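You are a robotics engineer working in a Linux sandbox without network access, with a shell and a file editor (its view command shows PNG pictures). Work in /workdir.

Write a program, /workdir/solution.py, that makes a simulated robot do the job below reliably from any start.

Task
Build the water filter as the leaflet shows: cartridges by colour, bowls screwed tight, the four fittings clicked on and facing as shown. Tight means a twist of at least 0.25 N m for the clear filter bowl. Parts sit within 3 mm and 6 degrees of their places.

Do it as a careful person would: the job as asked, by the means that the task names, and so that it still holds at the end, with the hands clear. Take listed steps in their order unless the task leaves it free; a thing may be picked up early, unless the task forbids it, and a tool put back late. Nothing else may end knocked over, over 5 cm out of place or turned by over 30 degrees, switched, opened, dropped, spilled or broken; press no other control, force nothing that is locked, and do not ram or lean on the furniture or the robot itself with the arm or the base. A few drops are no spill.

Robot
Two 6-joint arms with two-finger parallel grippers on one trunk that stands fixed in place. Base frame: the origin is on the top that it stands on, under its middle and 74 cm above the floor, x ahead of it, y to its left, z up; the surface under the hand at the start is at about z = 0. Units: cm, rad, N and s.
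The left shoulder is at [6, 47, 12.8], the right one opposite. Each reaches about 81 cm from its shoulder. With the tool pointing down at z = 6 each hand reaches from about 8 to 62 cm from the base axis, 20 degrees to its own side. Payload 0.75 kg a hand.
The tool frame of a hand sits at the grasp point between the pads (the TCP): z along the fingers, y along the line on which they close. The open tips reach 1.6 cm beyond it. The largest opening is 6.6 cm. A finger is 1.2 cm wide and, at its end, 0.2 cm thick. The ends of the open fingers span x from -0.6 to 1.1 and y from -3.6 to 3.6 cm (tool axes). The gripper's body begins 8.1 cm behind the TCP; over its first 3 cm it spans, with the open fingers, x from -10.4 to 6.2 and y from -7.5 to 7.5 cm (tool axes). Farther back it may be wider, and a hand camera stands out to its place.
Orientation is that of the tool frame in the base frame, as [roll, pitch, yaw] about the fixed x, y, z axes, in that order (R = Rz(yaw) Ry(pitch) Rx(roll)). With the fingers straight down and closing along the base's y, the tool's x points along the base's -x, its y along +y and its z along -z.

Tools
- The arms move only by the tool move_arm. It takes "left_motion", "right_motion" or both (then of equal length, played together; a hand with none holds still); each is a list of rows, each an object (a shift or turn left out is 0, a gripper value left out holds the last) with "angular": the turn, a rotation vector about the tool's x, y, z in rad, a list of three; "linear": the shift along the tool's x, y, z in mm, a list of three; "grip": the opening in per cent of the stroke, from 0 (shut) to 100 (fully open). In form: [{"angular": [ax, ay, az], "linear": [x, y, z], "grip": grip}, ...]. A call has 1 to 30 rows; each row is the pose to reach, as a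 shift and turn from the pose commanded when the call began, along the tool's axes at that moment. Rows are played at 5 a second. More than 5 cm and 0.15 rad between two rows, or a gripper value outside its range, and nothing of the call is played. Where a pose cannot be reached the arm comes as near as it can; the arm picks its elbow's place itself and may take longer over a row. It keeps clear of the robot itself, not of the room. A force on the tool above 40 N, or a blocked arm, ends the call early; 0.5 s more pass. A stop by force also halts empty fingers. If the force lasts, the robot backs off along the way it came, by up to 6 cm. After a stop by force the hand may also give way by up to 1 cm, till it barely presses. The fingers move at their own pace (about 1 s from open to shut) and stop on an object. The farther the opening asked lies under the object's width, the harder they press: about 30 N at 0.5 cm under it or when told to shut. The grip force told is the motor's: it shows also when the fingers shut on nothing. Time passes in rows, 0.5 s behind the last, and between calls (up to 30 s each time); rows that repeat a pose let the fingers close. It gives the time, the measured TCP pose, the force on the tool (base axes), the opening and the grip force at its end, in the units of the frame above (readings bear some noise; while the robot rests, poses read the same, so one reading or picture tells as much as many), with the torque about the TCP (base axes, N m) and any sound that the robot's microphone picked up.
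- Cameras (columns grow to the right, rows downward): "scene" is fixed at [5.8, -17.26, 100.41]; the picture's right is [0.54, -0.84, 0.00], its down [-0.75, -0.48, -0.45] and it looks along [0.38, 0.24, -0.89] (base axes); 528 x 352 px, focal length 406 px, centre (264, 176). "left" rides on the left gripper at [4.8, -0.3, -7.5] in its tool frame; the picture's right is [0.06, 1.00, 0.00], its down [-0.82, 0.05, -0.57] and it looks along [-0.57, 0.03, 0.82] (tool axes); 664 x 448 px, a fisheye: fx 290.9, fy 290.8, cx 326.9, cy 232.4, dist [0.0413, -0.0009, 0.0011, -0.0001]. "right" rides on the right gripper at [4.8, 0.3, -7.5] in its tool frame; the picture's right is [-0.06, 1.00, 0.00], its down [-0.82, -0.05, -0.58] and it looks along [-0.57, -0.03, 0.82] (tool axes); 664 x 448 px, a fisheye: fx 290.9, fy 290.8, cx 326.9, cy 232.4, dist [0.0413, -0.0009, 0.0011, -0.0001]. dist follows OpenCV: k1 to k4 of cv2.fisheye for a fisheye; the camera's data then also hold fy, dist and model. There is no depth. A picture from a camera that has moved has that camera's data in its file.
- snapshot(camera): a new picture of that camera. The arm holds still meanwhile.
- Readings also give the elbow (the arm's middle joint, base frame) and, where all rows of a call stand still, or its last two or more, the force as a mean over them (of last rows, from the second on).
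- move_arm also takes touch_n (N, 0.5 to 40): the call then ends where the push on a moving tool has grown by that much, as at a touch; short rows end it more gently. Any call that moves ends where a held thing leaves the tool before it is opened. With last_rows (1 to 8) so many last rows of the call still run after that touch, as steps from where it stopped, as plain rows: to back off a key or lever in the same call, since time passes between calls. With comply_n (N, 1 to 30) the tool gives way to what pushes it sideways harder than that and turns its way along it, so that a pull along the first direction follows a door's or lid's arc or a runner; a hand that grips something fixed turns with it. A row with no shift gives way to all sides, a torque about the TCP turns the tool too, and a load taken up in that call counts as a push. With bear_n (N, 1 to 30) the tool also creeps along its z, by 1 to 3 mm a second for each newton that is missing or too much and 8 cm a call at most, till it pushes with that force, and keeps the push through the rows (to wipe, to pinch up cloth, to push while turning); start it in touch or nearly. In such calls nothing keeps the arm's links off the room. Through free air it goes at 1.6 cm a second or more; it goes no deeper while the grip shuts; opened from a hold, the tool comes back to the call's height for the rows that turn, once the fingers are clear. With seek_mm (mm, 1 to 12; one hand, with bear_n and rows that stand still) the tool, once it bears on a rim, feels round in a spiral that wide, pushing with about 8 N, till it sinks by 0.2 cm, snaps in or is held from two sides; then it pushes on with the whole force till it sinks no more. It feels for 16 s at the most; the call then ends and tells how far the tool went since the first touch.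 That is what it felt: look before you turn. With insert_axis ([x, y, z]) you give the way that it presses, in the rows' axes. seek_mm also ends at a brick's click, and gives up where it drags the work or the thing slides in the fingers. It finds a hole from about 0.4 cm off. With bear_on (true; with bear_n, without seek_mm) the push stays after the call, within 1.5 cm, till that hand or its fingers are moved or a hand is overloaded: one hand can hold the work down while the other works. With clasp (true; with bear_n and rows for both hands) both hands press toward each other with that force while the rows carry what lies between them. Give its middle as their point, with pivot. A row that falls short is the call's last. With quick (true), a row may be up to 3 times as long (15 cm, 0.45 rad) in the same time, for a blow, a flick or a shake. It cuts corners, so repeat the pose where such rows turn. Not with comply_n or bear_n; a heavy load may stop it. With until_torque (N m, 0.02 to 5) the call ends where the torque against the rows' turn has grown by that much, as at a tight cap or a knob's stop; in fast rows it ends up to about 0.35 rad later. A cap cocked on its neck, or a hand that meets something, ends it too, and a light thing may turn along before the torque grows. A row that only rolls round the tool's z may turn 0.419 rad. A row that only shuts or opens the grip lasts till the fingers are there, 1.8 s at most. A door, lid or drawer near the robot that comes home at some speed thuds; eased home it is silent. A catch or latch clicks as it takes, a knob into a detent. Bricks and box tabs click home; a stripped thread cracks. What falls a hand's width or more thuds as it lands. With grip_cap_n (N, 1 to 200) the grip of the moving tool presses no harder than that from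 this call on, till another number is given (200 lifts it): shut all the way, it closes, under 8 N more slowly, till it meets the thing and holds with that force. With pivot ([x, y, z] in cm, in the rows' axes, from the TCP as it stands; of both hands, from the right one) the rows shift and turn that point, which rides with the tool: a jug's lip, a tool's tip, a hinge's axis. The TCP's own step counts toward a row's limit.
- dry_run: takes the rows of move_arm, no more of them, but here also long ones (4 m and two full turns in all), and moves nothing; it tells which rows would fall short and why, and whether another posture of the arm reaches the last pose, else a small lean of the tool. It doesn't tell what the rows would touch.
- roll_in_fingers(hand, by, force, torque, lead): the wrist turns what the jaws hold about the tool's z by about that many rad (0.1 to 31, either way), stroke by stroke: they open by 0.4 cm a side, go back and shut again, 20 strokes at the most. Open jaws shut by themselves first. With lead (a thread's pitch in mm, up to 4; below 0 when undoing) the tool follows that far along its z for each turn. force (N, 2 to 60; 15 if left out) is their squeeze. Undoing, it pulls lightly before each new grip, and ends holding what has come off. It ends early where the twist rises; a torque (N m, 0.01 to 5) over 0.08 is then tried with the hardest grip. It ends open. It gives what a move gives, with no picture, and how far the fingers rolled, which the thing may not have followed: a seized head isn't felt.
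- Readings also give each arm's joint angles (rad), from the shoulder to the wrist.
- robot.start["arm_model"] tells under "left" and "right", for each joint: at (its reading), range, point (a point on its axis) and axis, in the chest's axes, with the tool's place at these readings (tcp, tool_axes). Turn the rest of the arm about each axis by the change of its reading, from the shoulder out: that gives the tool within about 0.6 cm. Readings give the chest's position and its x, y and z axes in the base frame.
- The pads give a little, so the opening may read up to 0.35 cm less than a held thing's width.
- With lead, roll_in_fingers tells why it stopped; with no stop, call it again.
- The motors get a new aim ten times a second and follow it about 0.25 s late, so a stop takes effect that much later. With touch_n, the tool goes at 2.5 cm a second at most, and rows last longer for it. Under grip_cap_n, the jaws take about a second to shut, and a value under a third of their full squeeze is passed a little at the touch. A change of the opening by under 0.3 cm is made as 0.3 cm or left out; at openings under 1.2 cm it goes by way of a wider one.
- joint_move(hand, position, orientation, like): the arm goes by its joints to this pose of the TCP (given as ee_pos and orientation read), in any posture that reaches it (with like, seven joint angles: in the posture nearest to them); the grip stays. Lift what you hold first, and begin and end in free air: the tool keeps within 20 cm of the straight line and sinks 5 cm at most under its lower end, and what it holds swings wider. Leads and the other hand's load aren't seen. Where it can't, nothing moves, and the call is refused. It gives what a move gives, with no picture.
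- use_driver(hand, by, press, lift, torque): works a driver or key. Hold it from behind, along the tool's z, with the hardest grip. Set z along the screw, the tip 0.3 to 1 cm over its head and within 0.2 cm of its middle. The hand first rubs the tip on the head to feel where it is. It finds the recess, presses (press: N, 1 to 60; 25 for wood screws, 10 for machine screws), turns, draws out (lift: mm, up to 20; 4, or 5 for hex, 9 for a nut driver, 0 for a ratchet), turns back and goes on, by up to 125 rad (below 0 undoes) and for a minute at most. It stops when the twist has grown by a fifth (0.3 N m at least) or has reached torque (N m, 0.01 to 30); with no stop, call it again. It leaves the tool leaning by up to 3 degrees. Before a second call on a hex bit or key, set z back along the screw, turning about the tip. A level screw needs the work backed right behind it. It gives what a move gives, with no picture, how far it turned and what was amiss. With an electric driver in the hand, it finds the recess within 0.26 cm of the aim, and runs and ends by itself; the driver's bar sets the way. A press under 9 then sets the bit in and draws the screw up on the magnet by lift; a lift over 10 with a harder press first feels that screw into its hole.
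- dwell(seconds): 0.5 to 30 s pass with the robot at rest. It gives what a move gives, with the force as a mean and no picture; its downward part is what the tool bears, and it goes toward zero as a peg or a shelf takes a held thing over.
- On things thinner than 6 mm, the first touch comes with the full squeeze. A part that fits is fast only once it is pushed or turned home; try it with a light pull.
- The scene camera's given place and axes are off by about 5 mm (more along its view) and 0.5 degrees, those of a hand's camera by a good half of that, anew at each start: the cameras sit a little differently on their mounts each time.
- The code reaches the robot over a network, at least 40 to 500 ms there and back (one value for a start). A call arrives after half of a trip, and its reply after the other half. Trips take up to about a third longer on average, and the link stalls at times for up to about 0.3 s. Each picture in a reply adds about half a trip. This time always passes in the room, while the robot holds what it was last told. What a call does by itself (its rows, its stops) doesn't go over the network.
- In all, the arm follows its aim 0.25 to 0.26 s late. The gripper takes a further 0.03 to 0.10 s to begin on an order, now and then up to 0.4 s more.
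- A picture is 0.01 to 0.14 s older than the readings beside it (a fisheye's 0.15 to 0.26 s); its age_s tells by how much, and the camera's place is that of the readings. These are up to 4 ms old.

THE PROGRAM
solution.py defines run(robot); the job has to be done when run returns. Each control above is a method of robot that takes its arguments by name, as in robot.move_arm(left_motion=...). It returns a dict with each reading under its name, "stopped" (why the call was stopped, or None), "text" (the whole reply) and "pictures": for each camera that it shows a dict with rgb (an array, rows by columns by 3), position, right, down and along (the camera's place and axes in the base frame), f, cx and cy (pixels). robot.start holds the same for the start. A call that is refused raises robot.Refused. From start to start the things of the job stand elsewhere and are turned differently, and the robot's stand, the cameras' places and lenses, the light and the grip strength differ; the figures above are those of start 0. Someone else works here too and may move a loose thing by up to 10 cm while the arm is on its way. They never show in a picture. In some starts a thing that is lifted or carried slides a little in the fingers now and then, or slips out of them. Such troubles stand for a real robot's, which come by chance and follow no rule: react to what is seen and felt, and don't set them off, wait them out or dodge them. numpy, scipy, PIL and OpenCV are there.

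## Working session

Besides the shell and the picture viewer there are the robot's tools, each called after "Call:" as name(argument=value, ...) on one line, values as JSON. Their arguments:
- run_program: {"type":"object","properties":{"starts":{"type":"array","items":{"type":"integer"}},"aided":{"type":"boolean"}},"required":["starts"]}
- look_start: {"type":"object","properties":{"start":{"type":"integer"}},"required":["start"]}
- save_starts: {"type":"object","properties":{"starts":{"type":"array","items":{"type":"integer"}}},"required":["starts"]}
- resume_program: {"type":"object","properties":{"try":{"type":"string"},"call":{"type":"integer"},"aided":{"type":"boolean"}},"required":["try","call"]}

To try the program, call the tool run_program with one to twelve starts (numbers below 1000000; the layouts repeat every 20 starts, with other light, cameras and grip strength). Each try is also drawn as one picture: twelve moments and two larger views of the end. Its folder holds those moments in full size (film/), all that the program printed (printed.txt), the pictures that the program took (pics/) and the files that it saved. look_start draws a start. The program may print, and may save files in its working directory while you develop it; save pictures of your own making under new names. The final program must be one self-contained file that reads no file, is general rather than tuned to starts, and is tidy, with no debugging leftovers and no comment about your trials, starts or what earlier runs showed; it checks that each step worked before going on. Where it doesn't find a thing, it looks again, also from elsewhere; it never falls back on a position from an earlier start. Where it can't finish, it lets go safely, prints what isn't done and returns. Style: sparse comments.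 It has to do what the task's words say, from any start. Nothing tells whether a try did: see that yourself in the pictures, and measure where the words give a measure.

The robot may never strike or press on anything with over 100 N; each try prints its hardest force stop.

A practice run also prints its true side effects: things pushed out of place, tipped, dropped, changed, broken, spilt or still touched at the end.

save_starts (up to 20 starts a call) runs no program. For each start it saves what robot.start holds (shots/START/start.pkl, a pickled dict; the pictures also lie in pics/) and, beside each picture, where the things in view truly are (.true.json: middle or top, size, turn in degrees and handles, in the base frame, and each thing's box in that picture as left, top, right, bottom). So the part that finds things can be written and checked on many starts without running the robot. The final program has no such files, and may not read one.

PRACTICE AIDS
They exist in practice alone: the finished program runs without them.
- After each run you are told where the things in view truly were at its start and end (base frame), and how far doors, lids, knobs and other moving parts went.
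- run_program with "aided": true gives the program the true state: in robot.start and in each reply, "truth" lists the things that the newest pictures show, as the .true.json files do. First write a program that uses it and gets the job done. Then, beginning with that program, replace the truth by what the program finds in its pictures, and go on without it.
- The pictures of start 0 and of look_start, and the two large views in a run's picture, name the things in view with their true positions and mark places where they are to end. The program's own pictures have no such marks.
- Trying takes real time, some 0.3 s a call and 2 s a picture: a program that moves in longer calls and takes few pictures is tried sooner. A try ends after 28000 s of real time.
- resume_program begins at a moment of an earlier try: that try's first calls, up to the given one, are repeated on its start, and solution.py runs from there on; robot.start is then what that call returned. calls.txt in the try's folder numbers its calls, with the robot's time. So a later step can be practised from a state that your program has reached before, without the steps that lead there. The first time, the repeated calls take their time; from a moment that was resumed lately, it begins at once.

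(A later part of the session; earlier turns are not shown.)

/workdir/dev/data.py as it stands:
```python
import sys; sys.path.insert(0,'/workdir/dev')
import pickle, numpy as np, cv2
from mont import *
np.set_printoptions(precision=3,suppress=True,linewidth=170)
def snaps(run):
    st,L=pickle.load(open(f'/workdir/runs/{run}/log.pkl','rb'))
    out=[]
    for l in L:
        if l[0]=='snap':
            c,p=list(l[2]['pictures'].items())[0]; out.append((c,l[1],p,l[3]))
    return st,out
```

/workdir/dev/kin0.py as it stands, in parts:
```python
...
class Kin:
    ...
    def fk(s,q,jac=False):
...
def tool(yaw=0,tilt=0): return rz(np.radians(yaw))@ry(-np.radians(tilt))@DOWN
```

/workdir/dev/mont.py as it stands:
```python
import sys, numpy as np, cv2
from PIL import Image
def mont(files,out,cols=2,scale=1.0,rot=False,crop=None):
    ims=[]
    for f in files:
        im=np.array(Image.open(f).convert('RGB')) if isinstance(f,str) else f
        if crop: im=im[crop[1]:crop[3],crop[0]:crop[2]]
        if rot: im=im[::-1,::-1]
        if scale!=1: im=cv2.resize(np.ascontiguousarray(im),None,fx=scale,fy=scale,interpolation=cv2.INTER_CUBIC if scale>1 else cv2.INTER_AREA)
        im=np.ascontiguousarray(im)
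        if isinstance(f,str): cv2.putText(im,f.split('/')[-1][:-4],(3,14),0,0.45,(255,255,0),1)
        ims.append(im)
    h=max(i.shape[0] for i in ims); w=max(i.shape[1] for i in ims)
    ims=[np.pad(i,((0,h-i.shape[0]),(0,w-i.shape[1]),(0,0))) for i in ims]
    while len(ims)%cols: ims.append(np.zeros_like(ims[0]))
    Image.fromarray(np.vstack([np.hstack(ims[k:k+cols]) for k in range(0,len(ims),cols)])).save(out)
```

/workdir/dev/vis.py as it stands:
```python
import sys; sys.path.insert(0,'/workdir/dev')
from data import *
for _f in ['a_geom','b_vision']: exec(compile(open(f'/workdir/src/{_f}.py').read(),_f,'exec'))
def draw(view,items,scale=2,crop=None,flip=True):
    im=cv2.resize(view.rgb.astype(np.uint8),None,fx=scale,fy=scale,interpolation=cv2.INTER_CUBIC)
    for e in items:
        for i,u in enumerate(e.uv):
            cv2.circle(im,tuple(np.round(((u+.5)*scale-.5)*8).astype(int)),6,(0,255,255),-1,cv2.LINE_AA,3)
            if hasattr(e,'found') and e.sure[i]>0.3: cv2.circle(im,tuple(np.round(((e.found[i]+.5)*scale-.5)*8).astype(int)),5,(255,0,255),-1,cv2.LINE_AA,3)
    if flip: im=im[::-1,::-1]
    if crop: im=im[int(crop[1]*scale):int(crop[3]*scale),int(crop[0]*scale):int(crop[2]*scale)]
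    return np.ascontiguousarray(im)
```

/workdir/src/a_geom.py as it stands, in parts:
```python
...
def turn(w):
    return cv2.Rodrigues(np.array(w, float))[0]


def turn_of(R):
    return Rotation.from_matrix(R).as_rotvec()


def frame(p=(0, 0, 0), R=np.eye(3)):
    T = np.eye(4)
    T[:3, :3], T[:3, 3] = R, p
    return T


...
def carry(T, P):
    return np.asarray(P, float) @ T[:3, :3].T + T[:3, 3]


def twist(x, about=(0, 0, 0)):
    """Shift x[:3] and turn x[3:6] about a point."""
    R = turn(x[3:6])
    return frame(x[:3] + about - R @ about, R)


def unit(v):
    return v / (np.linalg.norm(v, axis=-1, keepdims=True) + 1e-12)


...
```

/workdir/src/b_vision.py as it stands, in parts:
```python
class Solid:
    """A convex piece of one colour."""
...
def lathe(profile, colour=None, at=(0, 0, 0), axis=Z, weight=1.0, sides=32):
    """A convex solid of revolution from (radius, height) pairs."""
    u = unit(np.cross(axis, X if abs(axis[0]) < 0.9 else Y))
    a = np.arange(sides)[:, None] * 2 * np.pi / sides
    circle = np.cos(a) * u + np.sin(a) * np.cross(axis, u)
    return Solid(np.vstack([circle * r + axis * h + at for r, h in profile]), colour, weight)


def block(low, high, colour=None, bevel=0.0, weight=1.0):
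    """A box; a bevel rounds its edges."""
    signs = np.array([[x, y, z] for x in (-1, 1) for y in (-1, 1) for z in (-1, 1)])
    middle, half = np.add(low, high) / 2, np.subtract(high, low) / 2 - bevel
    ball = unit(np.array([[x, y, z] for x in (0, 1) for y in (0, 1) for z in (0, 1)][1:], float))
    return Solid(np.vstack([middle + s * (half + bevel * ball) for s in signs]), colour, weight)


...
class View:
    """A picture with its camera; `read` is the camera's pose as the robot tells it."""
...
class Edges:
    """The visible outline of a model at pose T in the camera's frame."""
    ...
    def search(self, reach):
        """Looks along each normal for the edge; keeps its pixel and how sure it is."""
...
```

View /workdir/v/a.png

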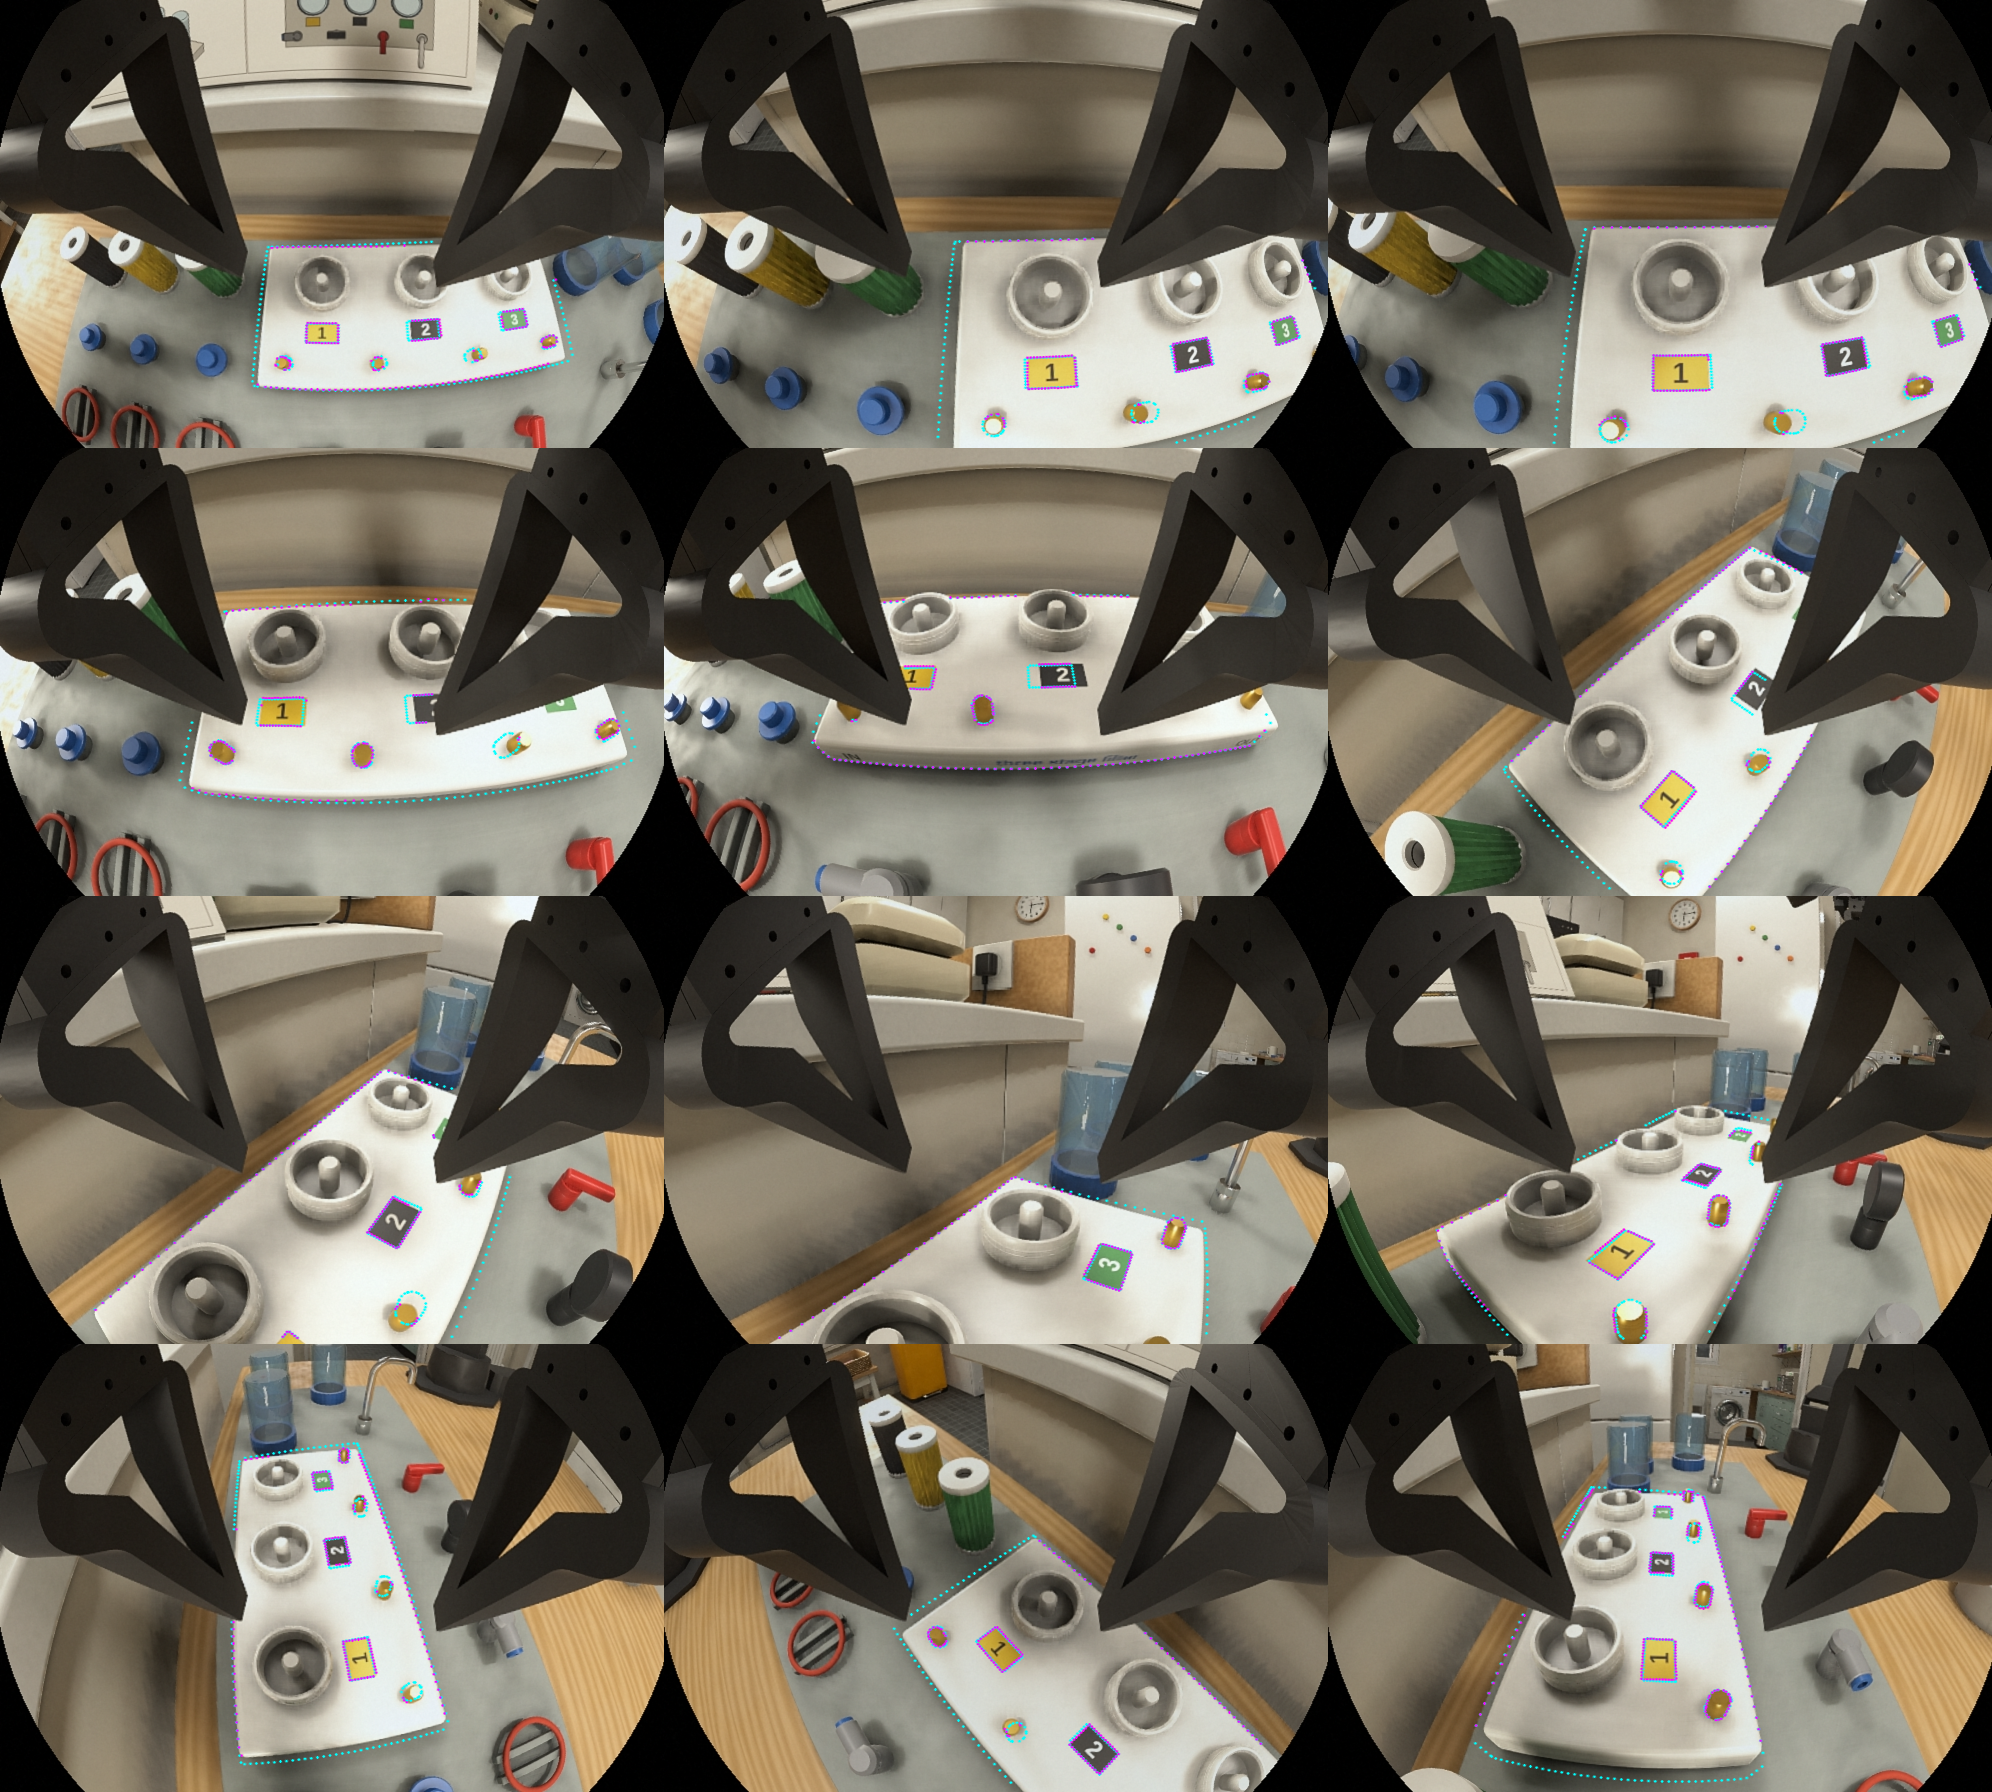

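```bash
cd /workdir; cat >> dev/vis.py <<'E'
def toolT(r,n): return frame(r[n+'_ee_pos'],Rotation.from_euler('xyz',r[n+'_orientation']).as_matrix())
def sil(p,eye):
    front=p.planes[:,:3]@eye+p.planes[:,3]>0
    rim=front[p.faces[:,0]]!=front[p.faces[:,1]]
    n=unit(np.cross(p.a[rim]-eye,p.b[rim]-eye)); return n*np.sign(n@(eye-p.centre))[:,None]
def sdist(P,T,rays,index):
    eye=inv(T)[:3,3]; loc=rays@T[:3,:3]; r=np.zeros(len(rays))
    for i in set(index):
        m=index==i; r[m]=291*(loc[m]@sil(P[i],eye).T).max(1)
    return r
def bundle(model,D,free,views,Ts,oths,reaches=(14,10,8,6,4,3,2,2),prior=None,fixpose=False):
    D=dict(D); Ts=list(Ts); nf=len(free); D0=dict(D)
    for reach in reaches:
        P=model(D); Pd=[model({**D,k:D[k]+1e-3}) for k in free]
        Js=[];rs=[];ws=[];E=[]
        for j,(v,T,o) in enumerate(zip(views,Ts,oths)):
            e=Edges(v,P,T,o); e.search(reach); E.append(e)
            if not len(e.P): continue
            rays=v.ray(e.found); r=sdist(P,T,rays,e.index); e.r=r
            J=np.zeros((len(r),nf+6*len(views)))
            for k in range(nf): J[:,k]=(sdist(Pd[k],T,rays,e.index)-r)/1e-3
            if not fixpose:
                for k in range(6): J[:,nf+6*j+k]=(sdist(P,twist(1e-4*np.eye(6)[k])@T,rays,e.index)-r)/1e-4
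            Js.append(J);rs.append(r);ws.append(e.sure*e.weight)
        J=np.vstack(Js);r=np.concatenate(rs);w0=np.concatenate(ws); s=np.zeros(J.shape[1])
        for width in np.geomspace(reach,max(0.6,reach/4),6):
            w=w0/(1+((r+J@s)/width)**2)**2
            H=J.T@(J*w[:,None])+np.eye(len(s))*20; s=-np.linalg.solve(H,J.T@(w*r))
        for k,n in enumerate(free): D[n]+=s[k]
        Ts=[twist(s[nf+6*j:nf+6*j+6])@T for j,T in enumerate(Ts)]
    sd=np.sqrt(np.diag(np.linalg.inv(H)))
    print('med',np.median(np.abs(r[w0>0.1])).round(3),' '.join(f'{n}={D[n]:.3f}({sd[k]:.3f})' for k,n in enumerate(free)))
    return D,Ts,E
FING=Solid([[1.3,-0.2,1.5],[0.3,-0.2,1.4],[1.3,0.2,1.5],[3.5,0.1,-5.5],[-2.7,0.65,-5.4],[3.5,1.6,-5.5],[3.0,2.5,-5.8],[2.2,2.5,-8],[-2.7,0.65,-8],[-2.7,2.5,-8],[2.2,0.6,-8]])
FINGR=Solid(FING.points*[1,-1,1])
E
cat > /tmp/t.py <<'E'
import sys; sys.path.insert(0,'/workdir/dev')
from vis import *
st,S=snaps('004_start0')
B=frame([40.4,-2.5,1.0],turn([0,0,np.radians(1.0)]))
D0=dict(h=2.6,bev=0.2,sx=2.4,sy=8.6,lx=-1.8,lw=1.3,lh=0.8,px=-4.6,p1=11.6,p2=4.3,pr=0.5,ph=1.3,pc=0.15,ch=1.6,cr=2.2,ci=1.95,p3=4.3,p4=11.6,W=6.4,L=13.8)
def base(d):
    h=d['h']
    P=[block([-d['W'],-d['L'],0],[d['W'],d['L'],h],'white',d['bev'],0.5)]
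    for k,c in zip((1,0,-1),('yellow','dark','green')):
        P.append(block([d['lx']-d['lh'],k*d['sy']-d['lw'],h-0.01],[d['lx']+d['lh'],k*d['sy']+d['lw'],h+0.01],c))
    for y in (d['p1'],d['p2'],-d['p3'],-d['p4']):
        P.append(lathe([(d['pr'],0),(d['pr'],d['ph']-d['pc']*1.7),(d['pr']-d['pc'],d['ph'])],'yellow',(d['px'],y,h)))
    for k in (1,0,-1):
        P.append(lathe([(d['cr'],0),(d['cr'],d['ch'])],'white',(d['sx'],k*d['sy'],h),weight=0))
    return P
res=pickle.load(open('/tmp/res.pkl','rb')); idx=list(res)
V=[View(S[i][2]) for i in idx]
D,Ts,E=bundle(base,D0,['h','bev','sy','lx','lw','lh','px','p1','p2','p3','p4','pr','ph','pc'],V,[res[i][0] for i in idx],[res[i][1] for i in idx],(16,14,12,10,8,6,4,3,2,2))
for i,v,T,e in zip(idx,V,Ts,E):
    c,tag,p,r=S[i]; M=inv(toolT(r,c))@v.read
    cam=B@inv(T); tool=cam@inv(M); tr=toolT(r,c)
    print(i,c,len(e.P),'%.2f'%np.mean((np.abs(e.r)<1)&(e.sure>0.3)),'dp',tool[:3,3]-tr[:3,3],'dR',np.degrees(turn_of(tool[:3,:3]@tr[:3,:3].T)).round(1),tr[:3,3],r[c+'_joint angles'])
    res[i]=(T,res[i][1])
pickle.dump(res,open('/tmp/res2.pkl','wb'))
mont([draw(V[k],[E[k]],2,(100,150,560,448)) for k in (2,4,7,12)],'v/a.png',2,1)
E
python3 /tmp/t.py
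```

```text
med 0.094 h=2.310(0.015) bev=0.347(0.019) sy=8.602(0.007) lx=-1.760(0.006) lw=1.292(0.003) lh=0.846(0.002) px=-4.414(0.007) p1=11.607(0.010) p2=4.312(0.007) p3=4.292(0.009) p4=11.606(0.015) pr=0.487(0.002) ph=1.291(0.017) pc=0.123(0.013)
0 left 276 0.98 dp [ 0.366  0.838 -0.334] dR [ 0.7  1.7 -2.7] [38.19  3.73 20.17] [0.932, 0.852, 0.0, 0.305, -0.002, 1.986, 0.934]
1 left 245 0.96 dp [ 0.436  0.557 -0.259] dR [ 0.5  2.  -2.3] [41.99  7.96 12.29] [0.827, 0.693, 0.0, 0.871, -0.002, 1.609, 0.826]
2 left 264 0.96 dp [ 0.437  0.545 -0.256] dR [ 0.6  1.9 -2.2] [41.88  6.24 10.4 ] [0.85, 0.728, 0.0, 0.871, -0.002, 1.546, 0.848]
3 left 265 0.95 dp [ 0.468  0.654 -0.263] dR [ 0.7  1.9 -2.3] [36.15  2.03 10.65] [0.981, 0.745, 0.0, 0.831, -0.003, 1.595, 0.979]
4 left 200 0.97 dp [ 0.578  0.728 -0.309] dR [ 1.5  1.8 -1.7] [33.18 -0.11  9.21] [1.105, 0.67, 0.0, 1.023, -0.161, 1.388, 1.127]
5 left 222 0.97 dp [ 0.385  0.293 -0.274] dR [ 0.5  1.7 -2.2] [40.06  3.91 11.7 ] [0.902, 0.77, 0.0, 0.75, -0.003, 1.632, 0.03]
6 left 185 1.00 dp [ 0.436  0.246 -0.307] dR [ 1.1  1.1 -1.8] [40.09 -0.23 10.9 ] [0.946, 0.611, 0.0, 1.098, -0.002, 1.105, -0.016]
7 left 147 1.00 dp [ 0.577  0.236 -0.32 ] dR [ 1.4  0.3 -1.2] [41.99 -7.99 10.57] [0.988, 0.684, 0.0, 1.103, 0.017, 0.654, -0.03]
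8 left 236 0.93 dp [ 0.54   0.088 -0.307] dR [ 0.9  0.6 -1.3] [36.02  5.92  9.77] [0.906, 0.223, 0.0, 1.899, 0.274, 0.328, -0.375]
9 left 309 0.96 dp [ 0.069  0.116 -0.247] dR [ 0.2  1.5 -2.2] [40.1   5.98 14.26] [0.88, 0.674, 0.0, 0.84, -0.003, 1.627, -0.864]
10 left 213 1.00 dp [ 0.285  0.908 -0.265] dR [ 0.6  2.3 -2.3] [38.05  4.15 14.18] [0.93, 0.684, 0.0, 0.826, -0.003, 1.634, 1.798]
11 left 307 0.98 dp [ 0.184 -0.046 -0.173] dR [-0.1  1.  -2. ] [38.12  8.09 10.66] [0.787, 0.379, 0.0, 1.497, 0.279, 1.023, -0.901]
12 left 238 0.99 dp [ 0.749  0.839 -0.301] dR [ 2.   1.4 -0.7] [33.9   3.89  8.47] [1.15, 0.476, 0.0, 1.442, -0.459, 1.08, 1.347]
29 right 279 0.99 dp [ 0.323 -0.439 -0.591] dR [-2.2  0.5 -0.7] [37.75 -6.32 20.57] [0.908, 0.618, 0.0, 0.726, 0.003, 1.791, 0.906]
30 right 245 0.94 dp [ 0.231 -0.522 -0.604] dR [-1.9  0.6 -0.5] [ 42.18 -10.99  11.12] [0.782, 0.592, 0.0, 1.091, 0.003, 1.482, 0.782]
31 right 273 0.93 dp [ 0.363 -0.506 -0.624] dR [-2.1  0.3 -0.6] [35.98 -3.8  12.52] [0.963, 0.628, 0.0, 0.979, 0.002, 1.525, 0.962]
32 right 213 0.97 dp [ 0.459 -0.571 -0.667] dR [-2.   0.2 -0.7] [33.11 -7.9  10.7 ] [1.026, 0.379, 0.0, 1.468, -0.159, 1.199, 1.077]
33 right 215 0.96 dp [ 0.333 -0.495 -0.631] dR [-2.   0.2 -0.6] [39.87 -5.84 11.28] [0.883, 0.682, 0.0, 0.923, -0.002, 1.548, 0.007]
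34 right 166 1.00 dp [ 0.426 -0.403 -0.801] dR [-1.8  0.4 -0.6] [40.08 -1.98 11.88] [0.918, 0.524, 0.0, 1.218, 0.016, 1.054, -0.047]
35 right 120 1.00 dp [ 0.517 -0.227 -0.931] dR [-1.6  0.4 -0.5] [42.    4.99 12.77] [0.955, 0.565, 0.0, 1.243, 0.061, 0.627, -0.094]
20 left 112 0.96 dp [ 1.026  0.985 -0.128] dR [2.5 0.7 0.1] [25.17  5.82  6.74] [1.389, 0.365, 0.0, 1.756, -0.73, 1.026, 1.785]
21 left 162 1.00 dp [ 0.544  0.681 -0.304] dR [ 1.1  1.8 -1.8] [26.91  6.05  7.29] [1.101, 0.422, 0.0, 1.504, -0.007, 1.21, 1.105]
23 left 156 0.97 dp [ 0.389  0.122 -0.254] dR [ 0.8  0.6 -1.7] [26.92 -1.07  9.31] [1.11, 0.333, 0.0, 1.67, 0.222, 0.639, -0.433]
36 right 146 0.83 dp [ 0.845 -0.529 -0.485] dR [-1.6 -0.7 -1.2] [25.   -3.98  9.12] [1.4, 0.375, 0.0, 1.649, -0.695, 1.101, 1.724]
37 right 174 0.98 dp [ 0.442 -0.486 -0.612] dR [-2.2  0.3 -0.5] [26.83 -4.19  9.24] [1.119, 0.454, 0.0, 1.384, -0.002, 1.295, 1.115]
38 right 106 0.75 dp [ 0.824 -0.479 -0.404] dR [-1.6 -0.7 -1.3] [ 25.05 -11.8    6.69] [1.361, 0.197, 0.0, 2.019, -0.784, 0.929, 1.852]
39 right 145 0.92 dp [ 0.34 -0.6  -0.63] dR [-1.9  0.5 -0.2] [ 26.9  -12.12   6.81] [1.035, 0.265, 0.0, 1.77, -0.009, 1.096, 1.035]
40 right 81 0.95 dp [ 0.439 -0.586 -0.289] dR [-1.8  0.2 -0.9] [27.04 -9.98  7.31] [1.182, 0.606, 0.0, 1.285, -0.276, 1.689, 2.604]
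```

View /workdir/v/a.png

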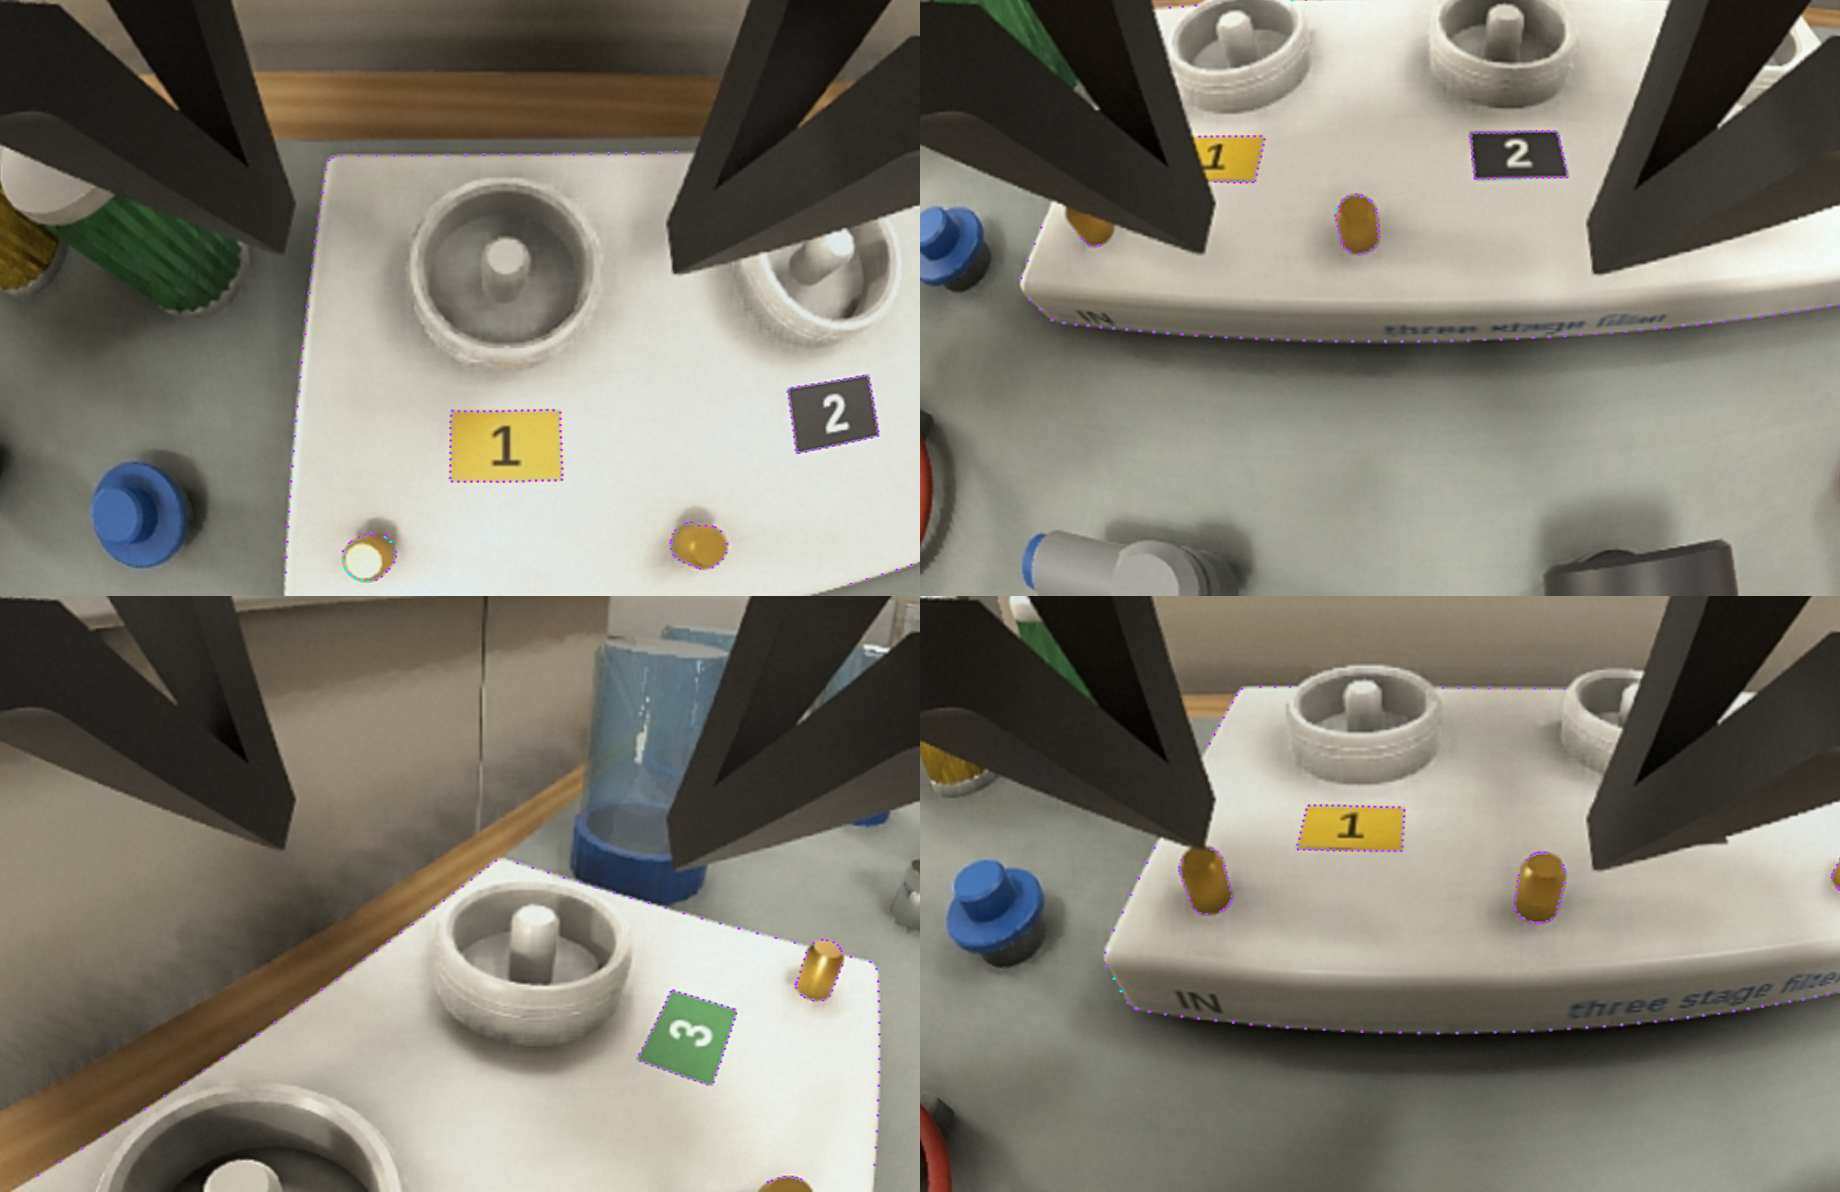

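```bash
cd /workdir; python3 - <<'E'
import sys; sys.path.insert(0,'dev')
from data import *
st,S=snaps('004_start0')
def cr(i,x,y,h=75,s=3): 
    im=np.pad(S[i][2]['rgb'][::-1,::-1],((100,100),(100,100),(0,0)))
    im=(255*(im/255.)**0.8).astype(np.uint8)
    return cv2.resize(np.ascontiguousarray(im[y+100-h:y+100+h,x+100-h:x+100+h]),(450,450),interpolation=cv2.INTER_CUBIC)
mont([cr(13,362,305,55),cr(19,357,310,90),cr(18,342,290,65),cr(20,355,315,65),
cr(22,335,275,60),cr(36,320,325,70),cr(23,340,305,65),cr(40,335,310,65),
cr(39,325,265,65),cr(43,330,295,90),cr(42,362,255,80),cr(46,328,305,95),
cr(15,368,335,85),cr(16,338,322,95),cr(45,338,290,80),cr(7,365,335,65)],'v/a.png',4)
E
```

```text
(no output)
```

View /workdir/v/a.png

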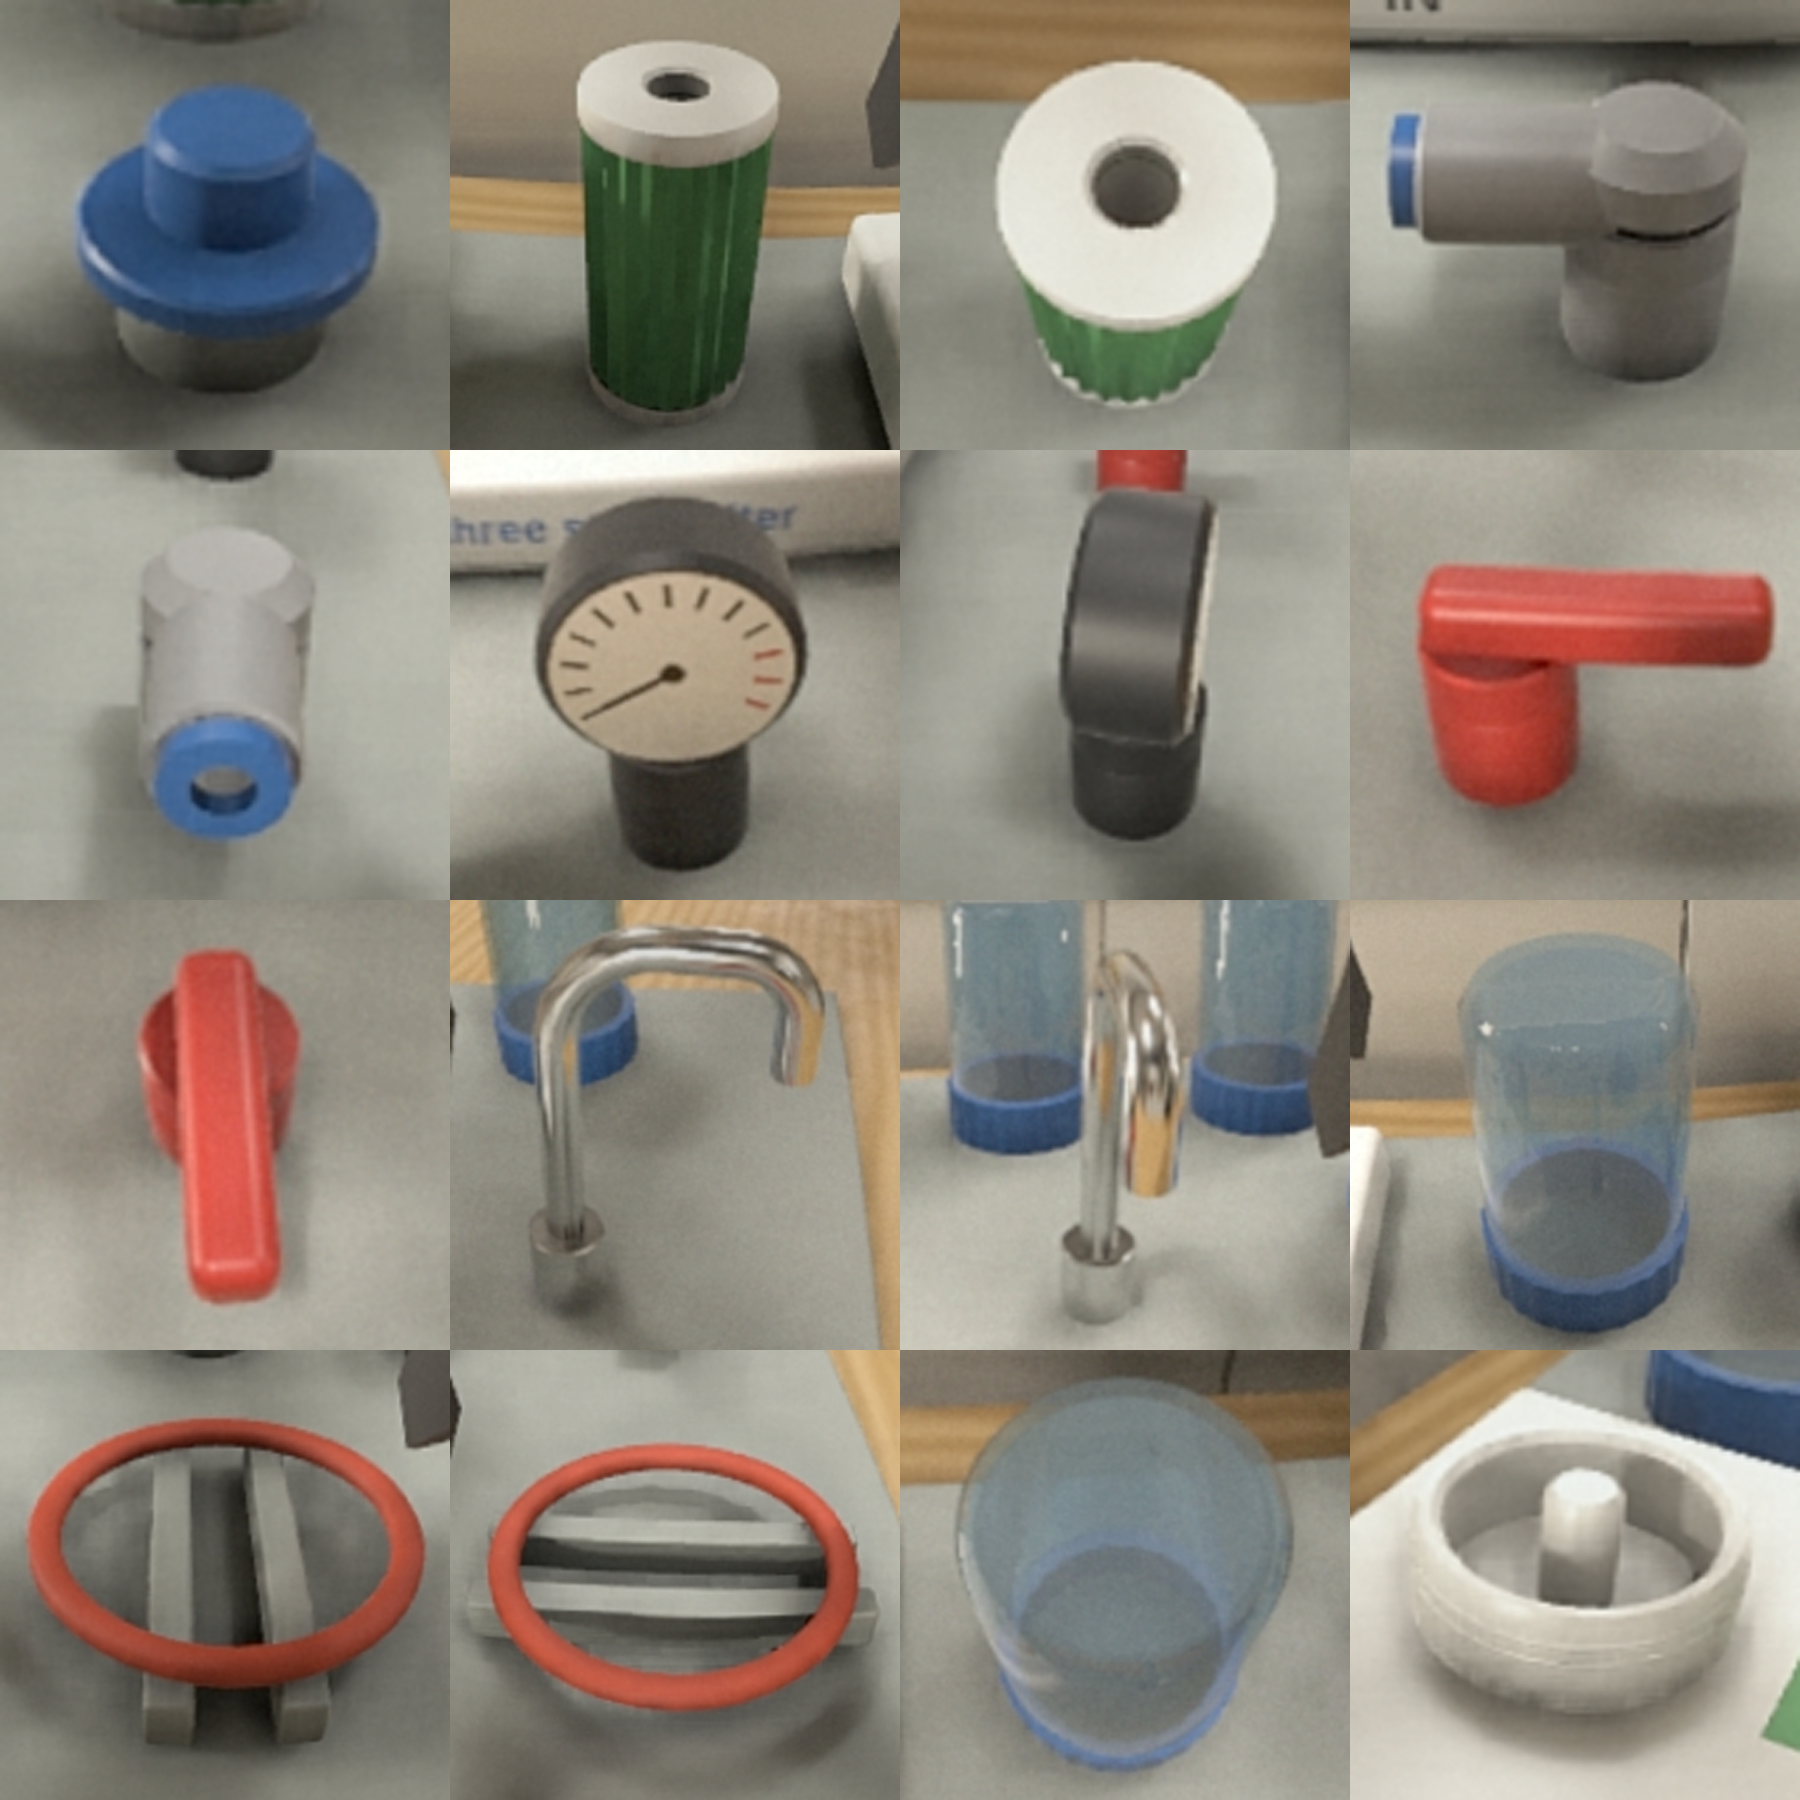

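```bash
cd /workdir; cat > /tmp/t.py <<'E'
import sys; sys.path.insert(0,'/workdir/dev')
from vis import *
import kin0
st,S=snaps('004_start0')
B=frame([40.4,-2.5,1.0],turn([0,0,np.radians(1.0)]))
res=pickle.load(open('/tmp/res2.pkl','rb'))
for arm in ['left','right']:
  for mode in range(3):
    k=kin0.Kin(st,arm); A=[];b=[];ii=[]
    for i in res:
        c,tag,p,r=S[i]
        if c!=arm or i in (36,38): continue
        v=View(p); cam=B@inv(res[i][0]); q=np.array(r[c+'_joint angles'])[kin0.J6]
        tp,R,J=k.fk(q,True)
        ptrue=carry(cam@inv(v.read),tp); w=turn_of(cam[:3,:3]@v.read[:3,:3].T)
        M=np.zeros((6,6)); M[:3,:3]=R; M[3:,3:]=R
        cols=[J,M,np.eye(6)[:,:3]]; sg=[.03]*6+[.3]*3+[.01]*3+[.1]*3
        if mode>=1:
            g=J[2]/50; cols.append(J*g); sg+=[.02]*6
        if mode>=2:
            cols.append(np.eye(6)[:,3:]); sg+=[.03]*3
        W=np.array([1,1,1,20,20,20])[:,None]/0.05
        A.append(np.hstack(cols)*W); b.append(np.r_[ptrue-tp,w]*W[:,0]); ii.append(i)
    A=np.vstack(A);b=np.concatenate(b); x=np.linalg.solve(A.T@A+np.diag(1/np.square(sg)),A.T@b)
    r=(A@x-b).reshape(-1,6)*0.05; r[:,3:]*=57.3/20
    print(arm,mode,'x',x.round(3)); print('  rms',r.std(0),'max',np.abs(r).max(0))
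  print(np.c_[ii,r])
E
python3 /tmp/t.py
```

```text
left 0 x [-0.006  0.001 -0.006  0.023  0.031 -0.04  -0.401  0.076  0.211 -0.004 -0.001  0.004  0.455  0.235 -0.189]
  rms [0.039 0.041 0.023 0.092 0.121 0.059] max [0.073 0.124 0.046 0.219 0.276 0.136]
left 1 x [-0.006  0.005 -0.01   0.023  0.031 -0.04  -0.407  0.081  0.238 -0.004 -0.001  0.004  0.446  0.257 -0.147  0.     0.003 -0.005 -0.001 -0.002 -0.   ]
  rms [0.037 0.043 0.02  0.106 0.11  0.06 ] max [0.071 0.119 0.051 0.259 0.255 0.145]
left 2 x [-0.008  0.008 -0.008  0.02   0.032 -0.034 -0.408  0.087  0.212 -0.007 -0.001  0.004  0.342  0.134 -0.071  0.     0.005 -0.004 -0.004 -0.002  0.    -0.006  0.001 -0.009]
  rms [0.041 0.052 0.018 0.065 0.078 0.048] max [0.09  0.131 0.051 0.119 0.145 0.086]
[[ 0.     0.09  -0.131  0.051  0.058  0.145  0.056]
 [ 1.    -0.034  0.061 -0.005 -0.02  -0.01   0.034]
 [ 2.    -0.014  0.083 -0.016 -0.034  0.075  0.046]
 [ 3.     0.002  0.019  0.001  0.093  0.084  0.041]
 [ 4.    -0.003  0.005  0.012 -0.074 -0.045 -0.004]
 [ 5.    -0.025  0.022  0.002 -0.02  -0.027 -0.086]
 [ 6.     0.029  0.018 -0.002 -0.089 -0.037 -0.047]
 [ 7.     0.082  0.035  0.014 -0.007  0.118  0.002]
 [ 8.    -0.002  0.007  0.007  0.119 -0.023  0.047]
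 [ 9.    -0.032  0.012 -0.033 -0.076  0.107 -0.071]
 [10.    -0.048  0.024 -0.01   0.035 -0.031 -0.011]
 [11.    -0.057 -0.006  0.006  0.004 -0.02  -0.059]
 [12.    -0.005  0.006  0.008 -0.014 -0.047  0.039]
 [20.    -0.053 -0.083 -0.014 -0.094 -0.07  -0.061]
 [21.    -0.026 -0.04   0.011  0.023 -0.095  0.029]
 [23.     0.011 -0.065 -0.016  0.098 -0.126  0.048]]
right 0 x [-0.005  0.005  0.002 -0.011  0.021  0.004 -0.025 -0.027  0.289  0.007 -0.     0.     0.216  0.162 -0.008]
  rms [0.02  0.034 0.03  0.085 0.093 0.06 ] max [0.045 0.076 0.052 0.187 0.154 0.125]
right 1 x [-0.005  0.009 -0.001 -0.011  0.021  0.004 -0.027 -0.035  0.294  0.007 -0.     0.     0.208  0.155  0.013  0.     0.003 -0.005  0.005  0.003  0.   ]
  rms [0.02  0.035 0.026 0.089 0.09  0.061] max [0.045 0.081 0.048 0.206 0.158 0.124]
right 2 x [-0.005  0.005 -0.002 -0.01   0.017  0.006 -0.024 -0.033  0.336  0.006 -0.001  0.001  0.188  0.137 -0.012  0.     0.002 -0.01   0.005  0.008  0.    -0.004  0.002  0.002]
  rms [0.02  0.036 0.025 0.081 0.084 0.073] max [0.045 0.087 0.045 0.187 0.153 0.139]
[[29.     0.045 -0.039 -0.045  0.103 -0.047 -0.031]
 [30.     0.004 -0.027 -0.021 -0.069  0.042 -0.025]
 [31.     0.01  -0.016 -0.021  0.056  0.153  0.027]
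 [32.    -0.025  0.038  0.033 -0.015  0.076  0.088]
 [33.     0.005 -0.022 -0.005  0.067  0.041 -0.001]
 [34.    -0.009 -0.002  0.005  0.014 -0.062  0.008]
 [35.    -0.021 -0.014  0.03  -0.048  0.052 -0.093]
 [37.    -0.019 -0.023 -0.015  0.059 -0.113  0.052]
 [39.    -0.02   0.087  0.035 -0.187 -0.127 -0.139]
 [40.    -0.015 -0.016  0.007  0.023 -0.016  0.114]]
```

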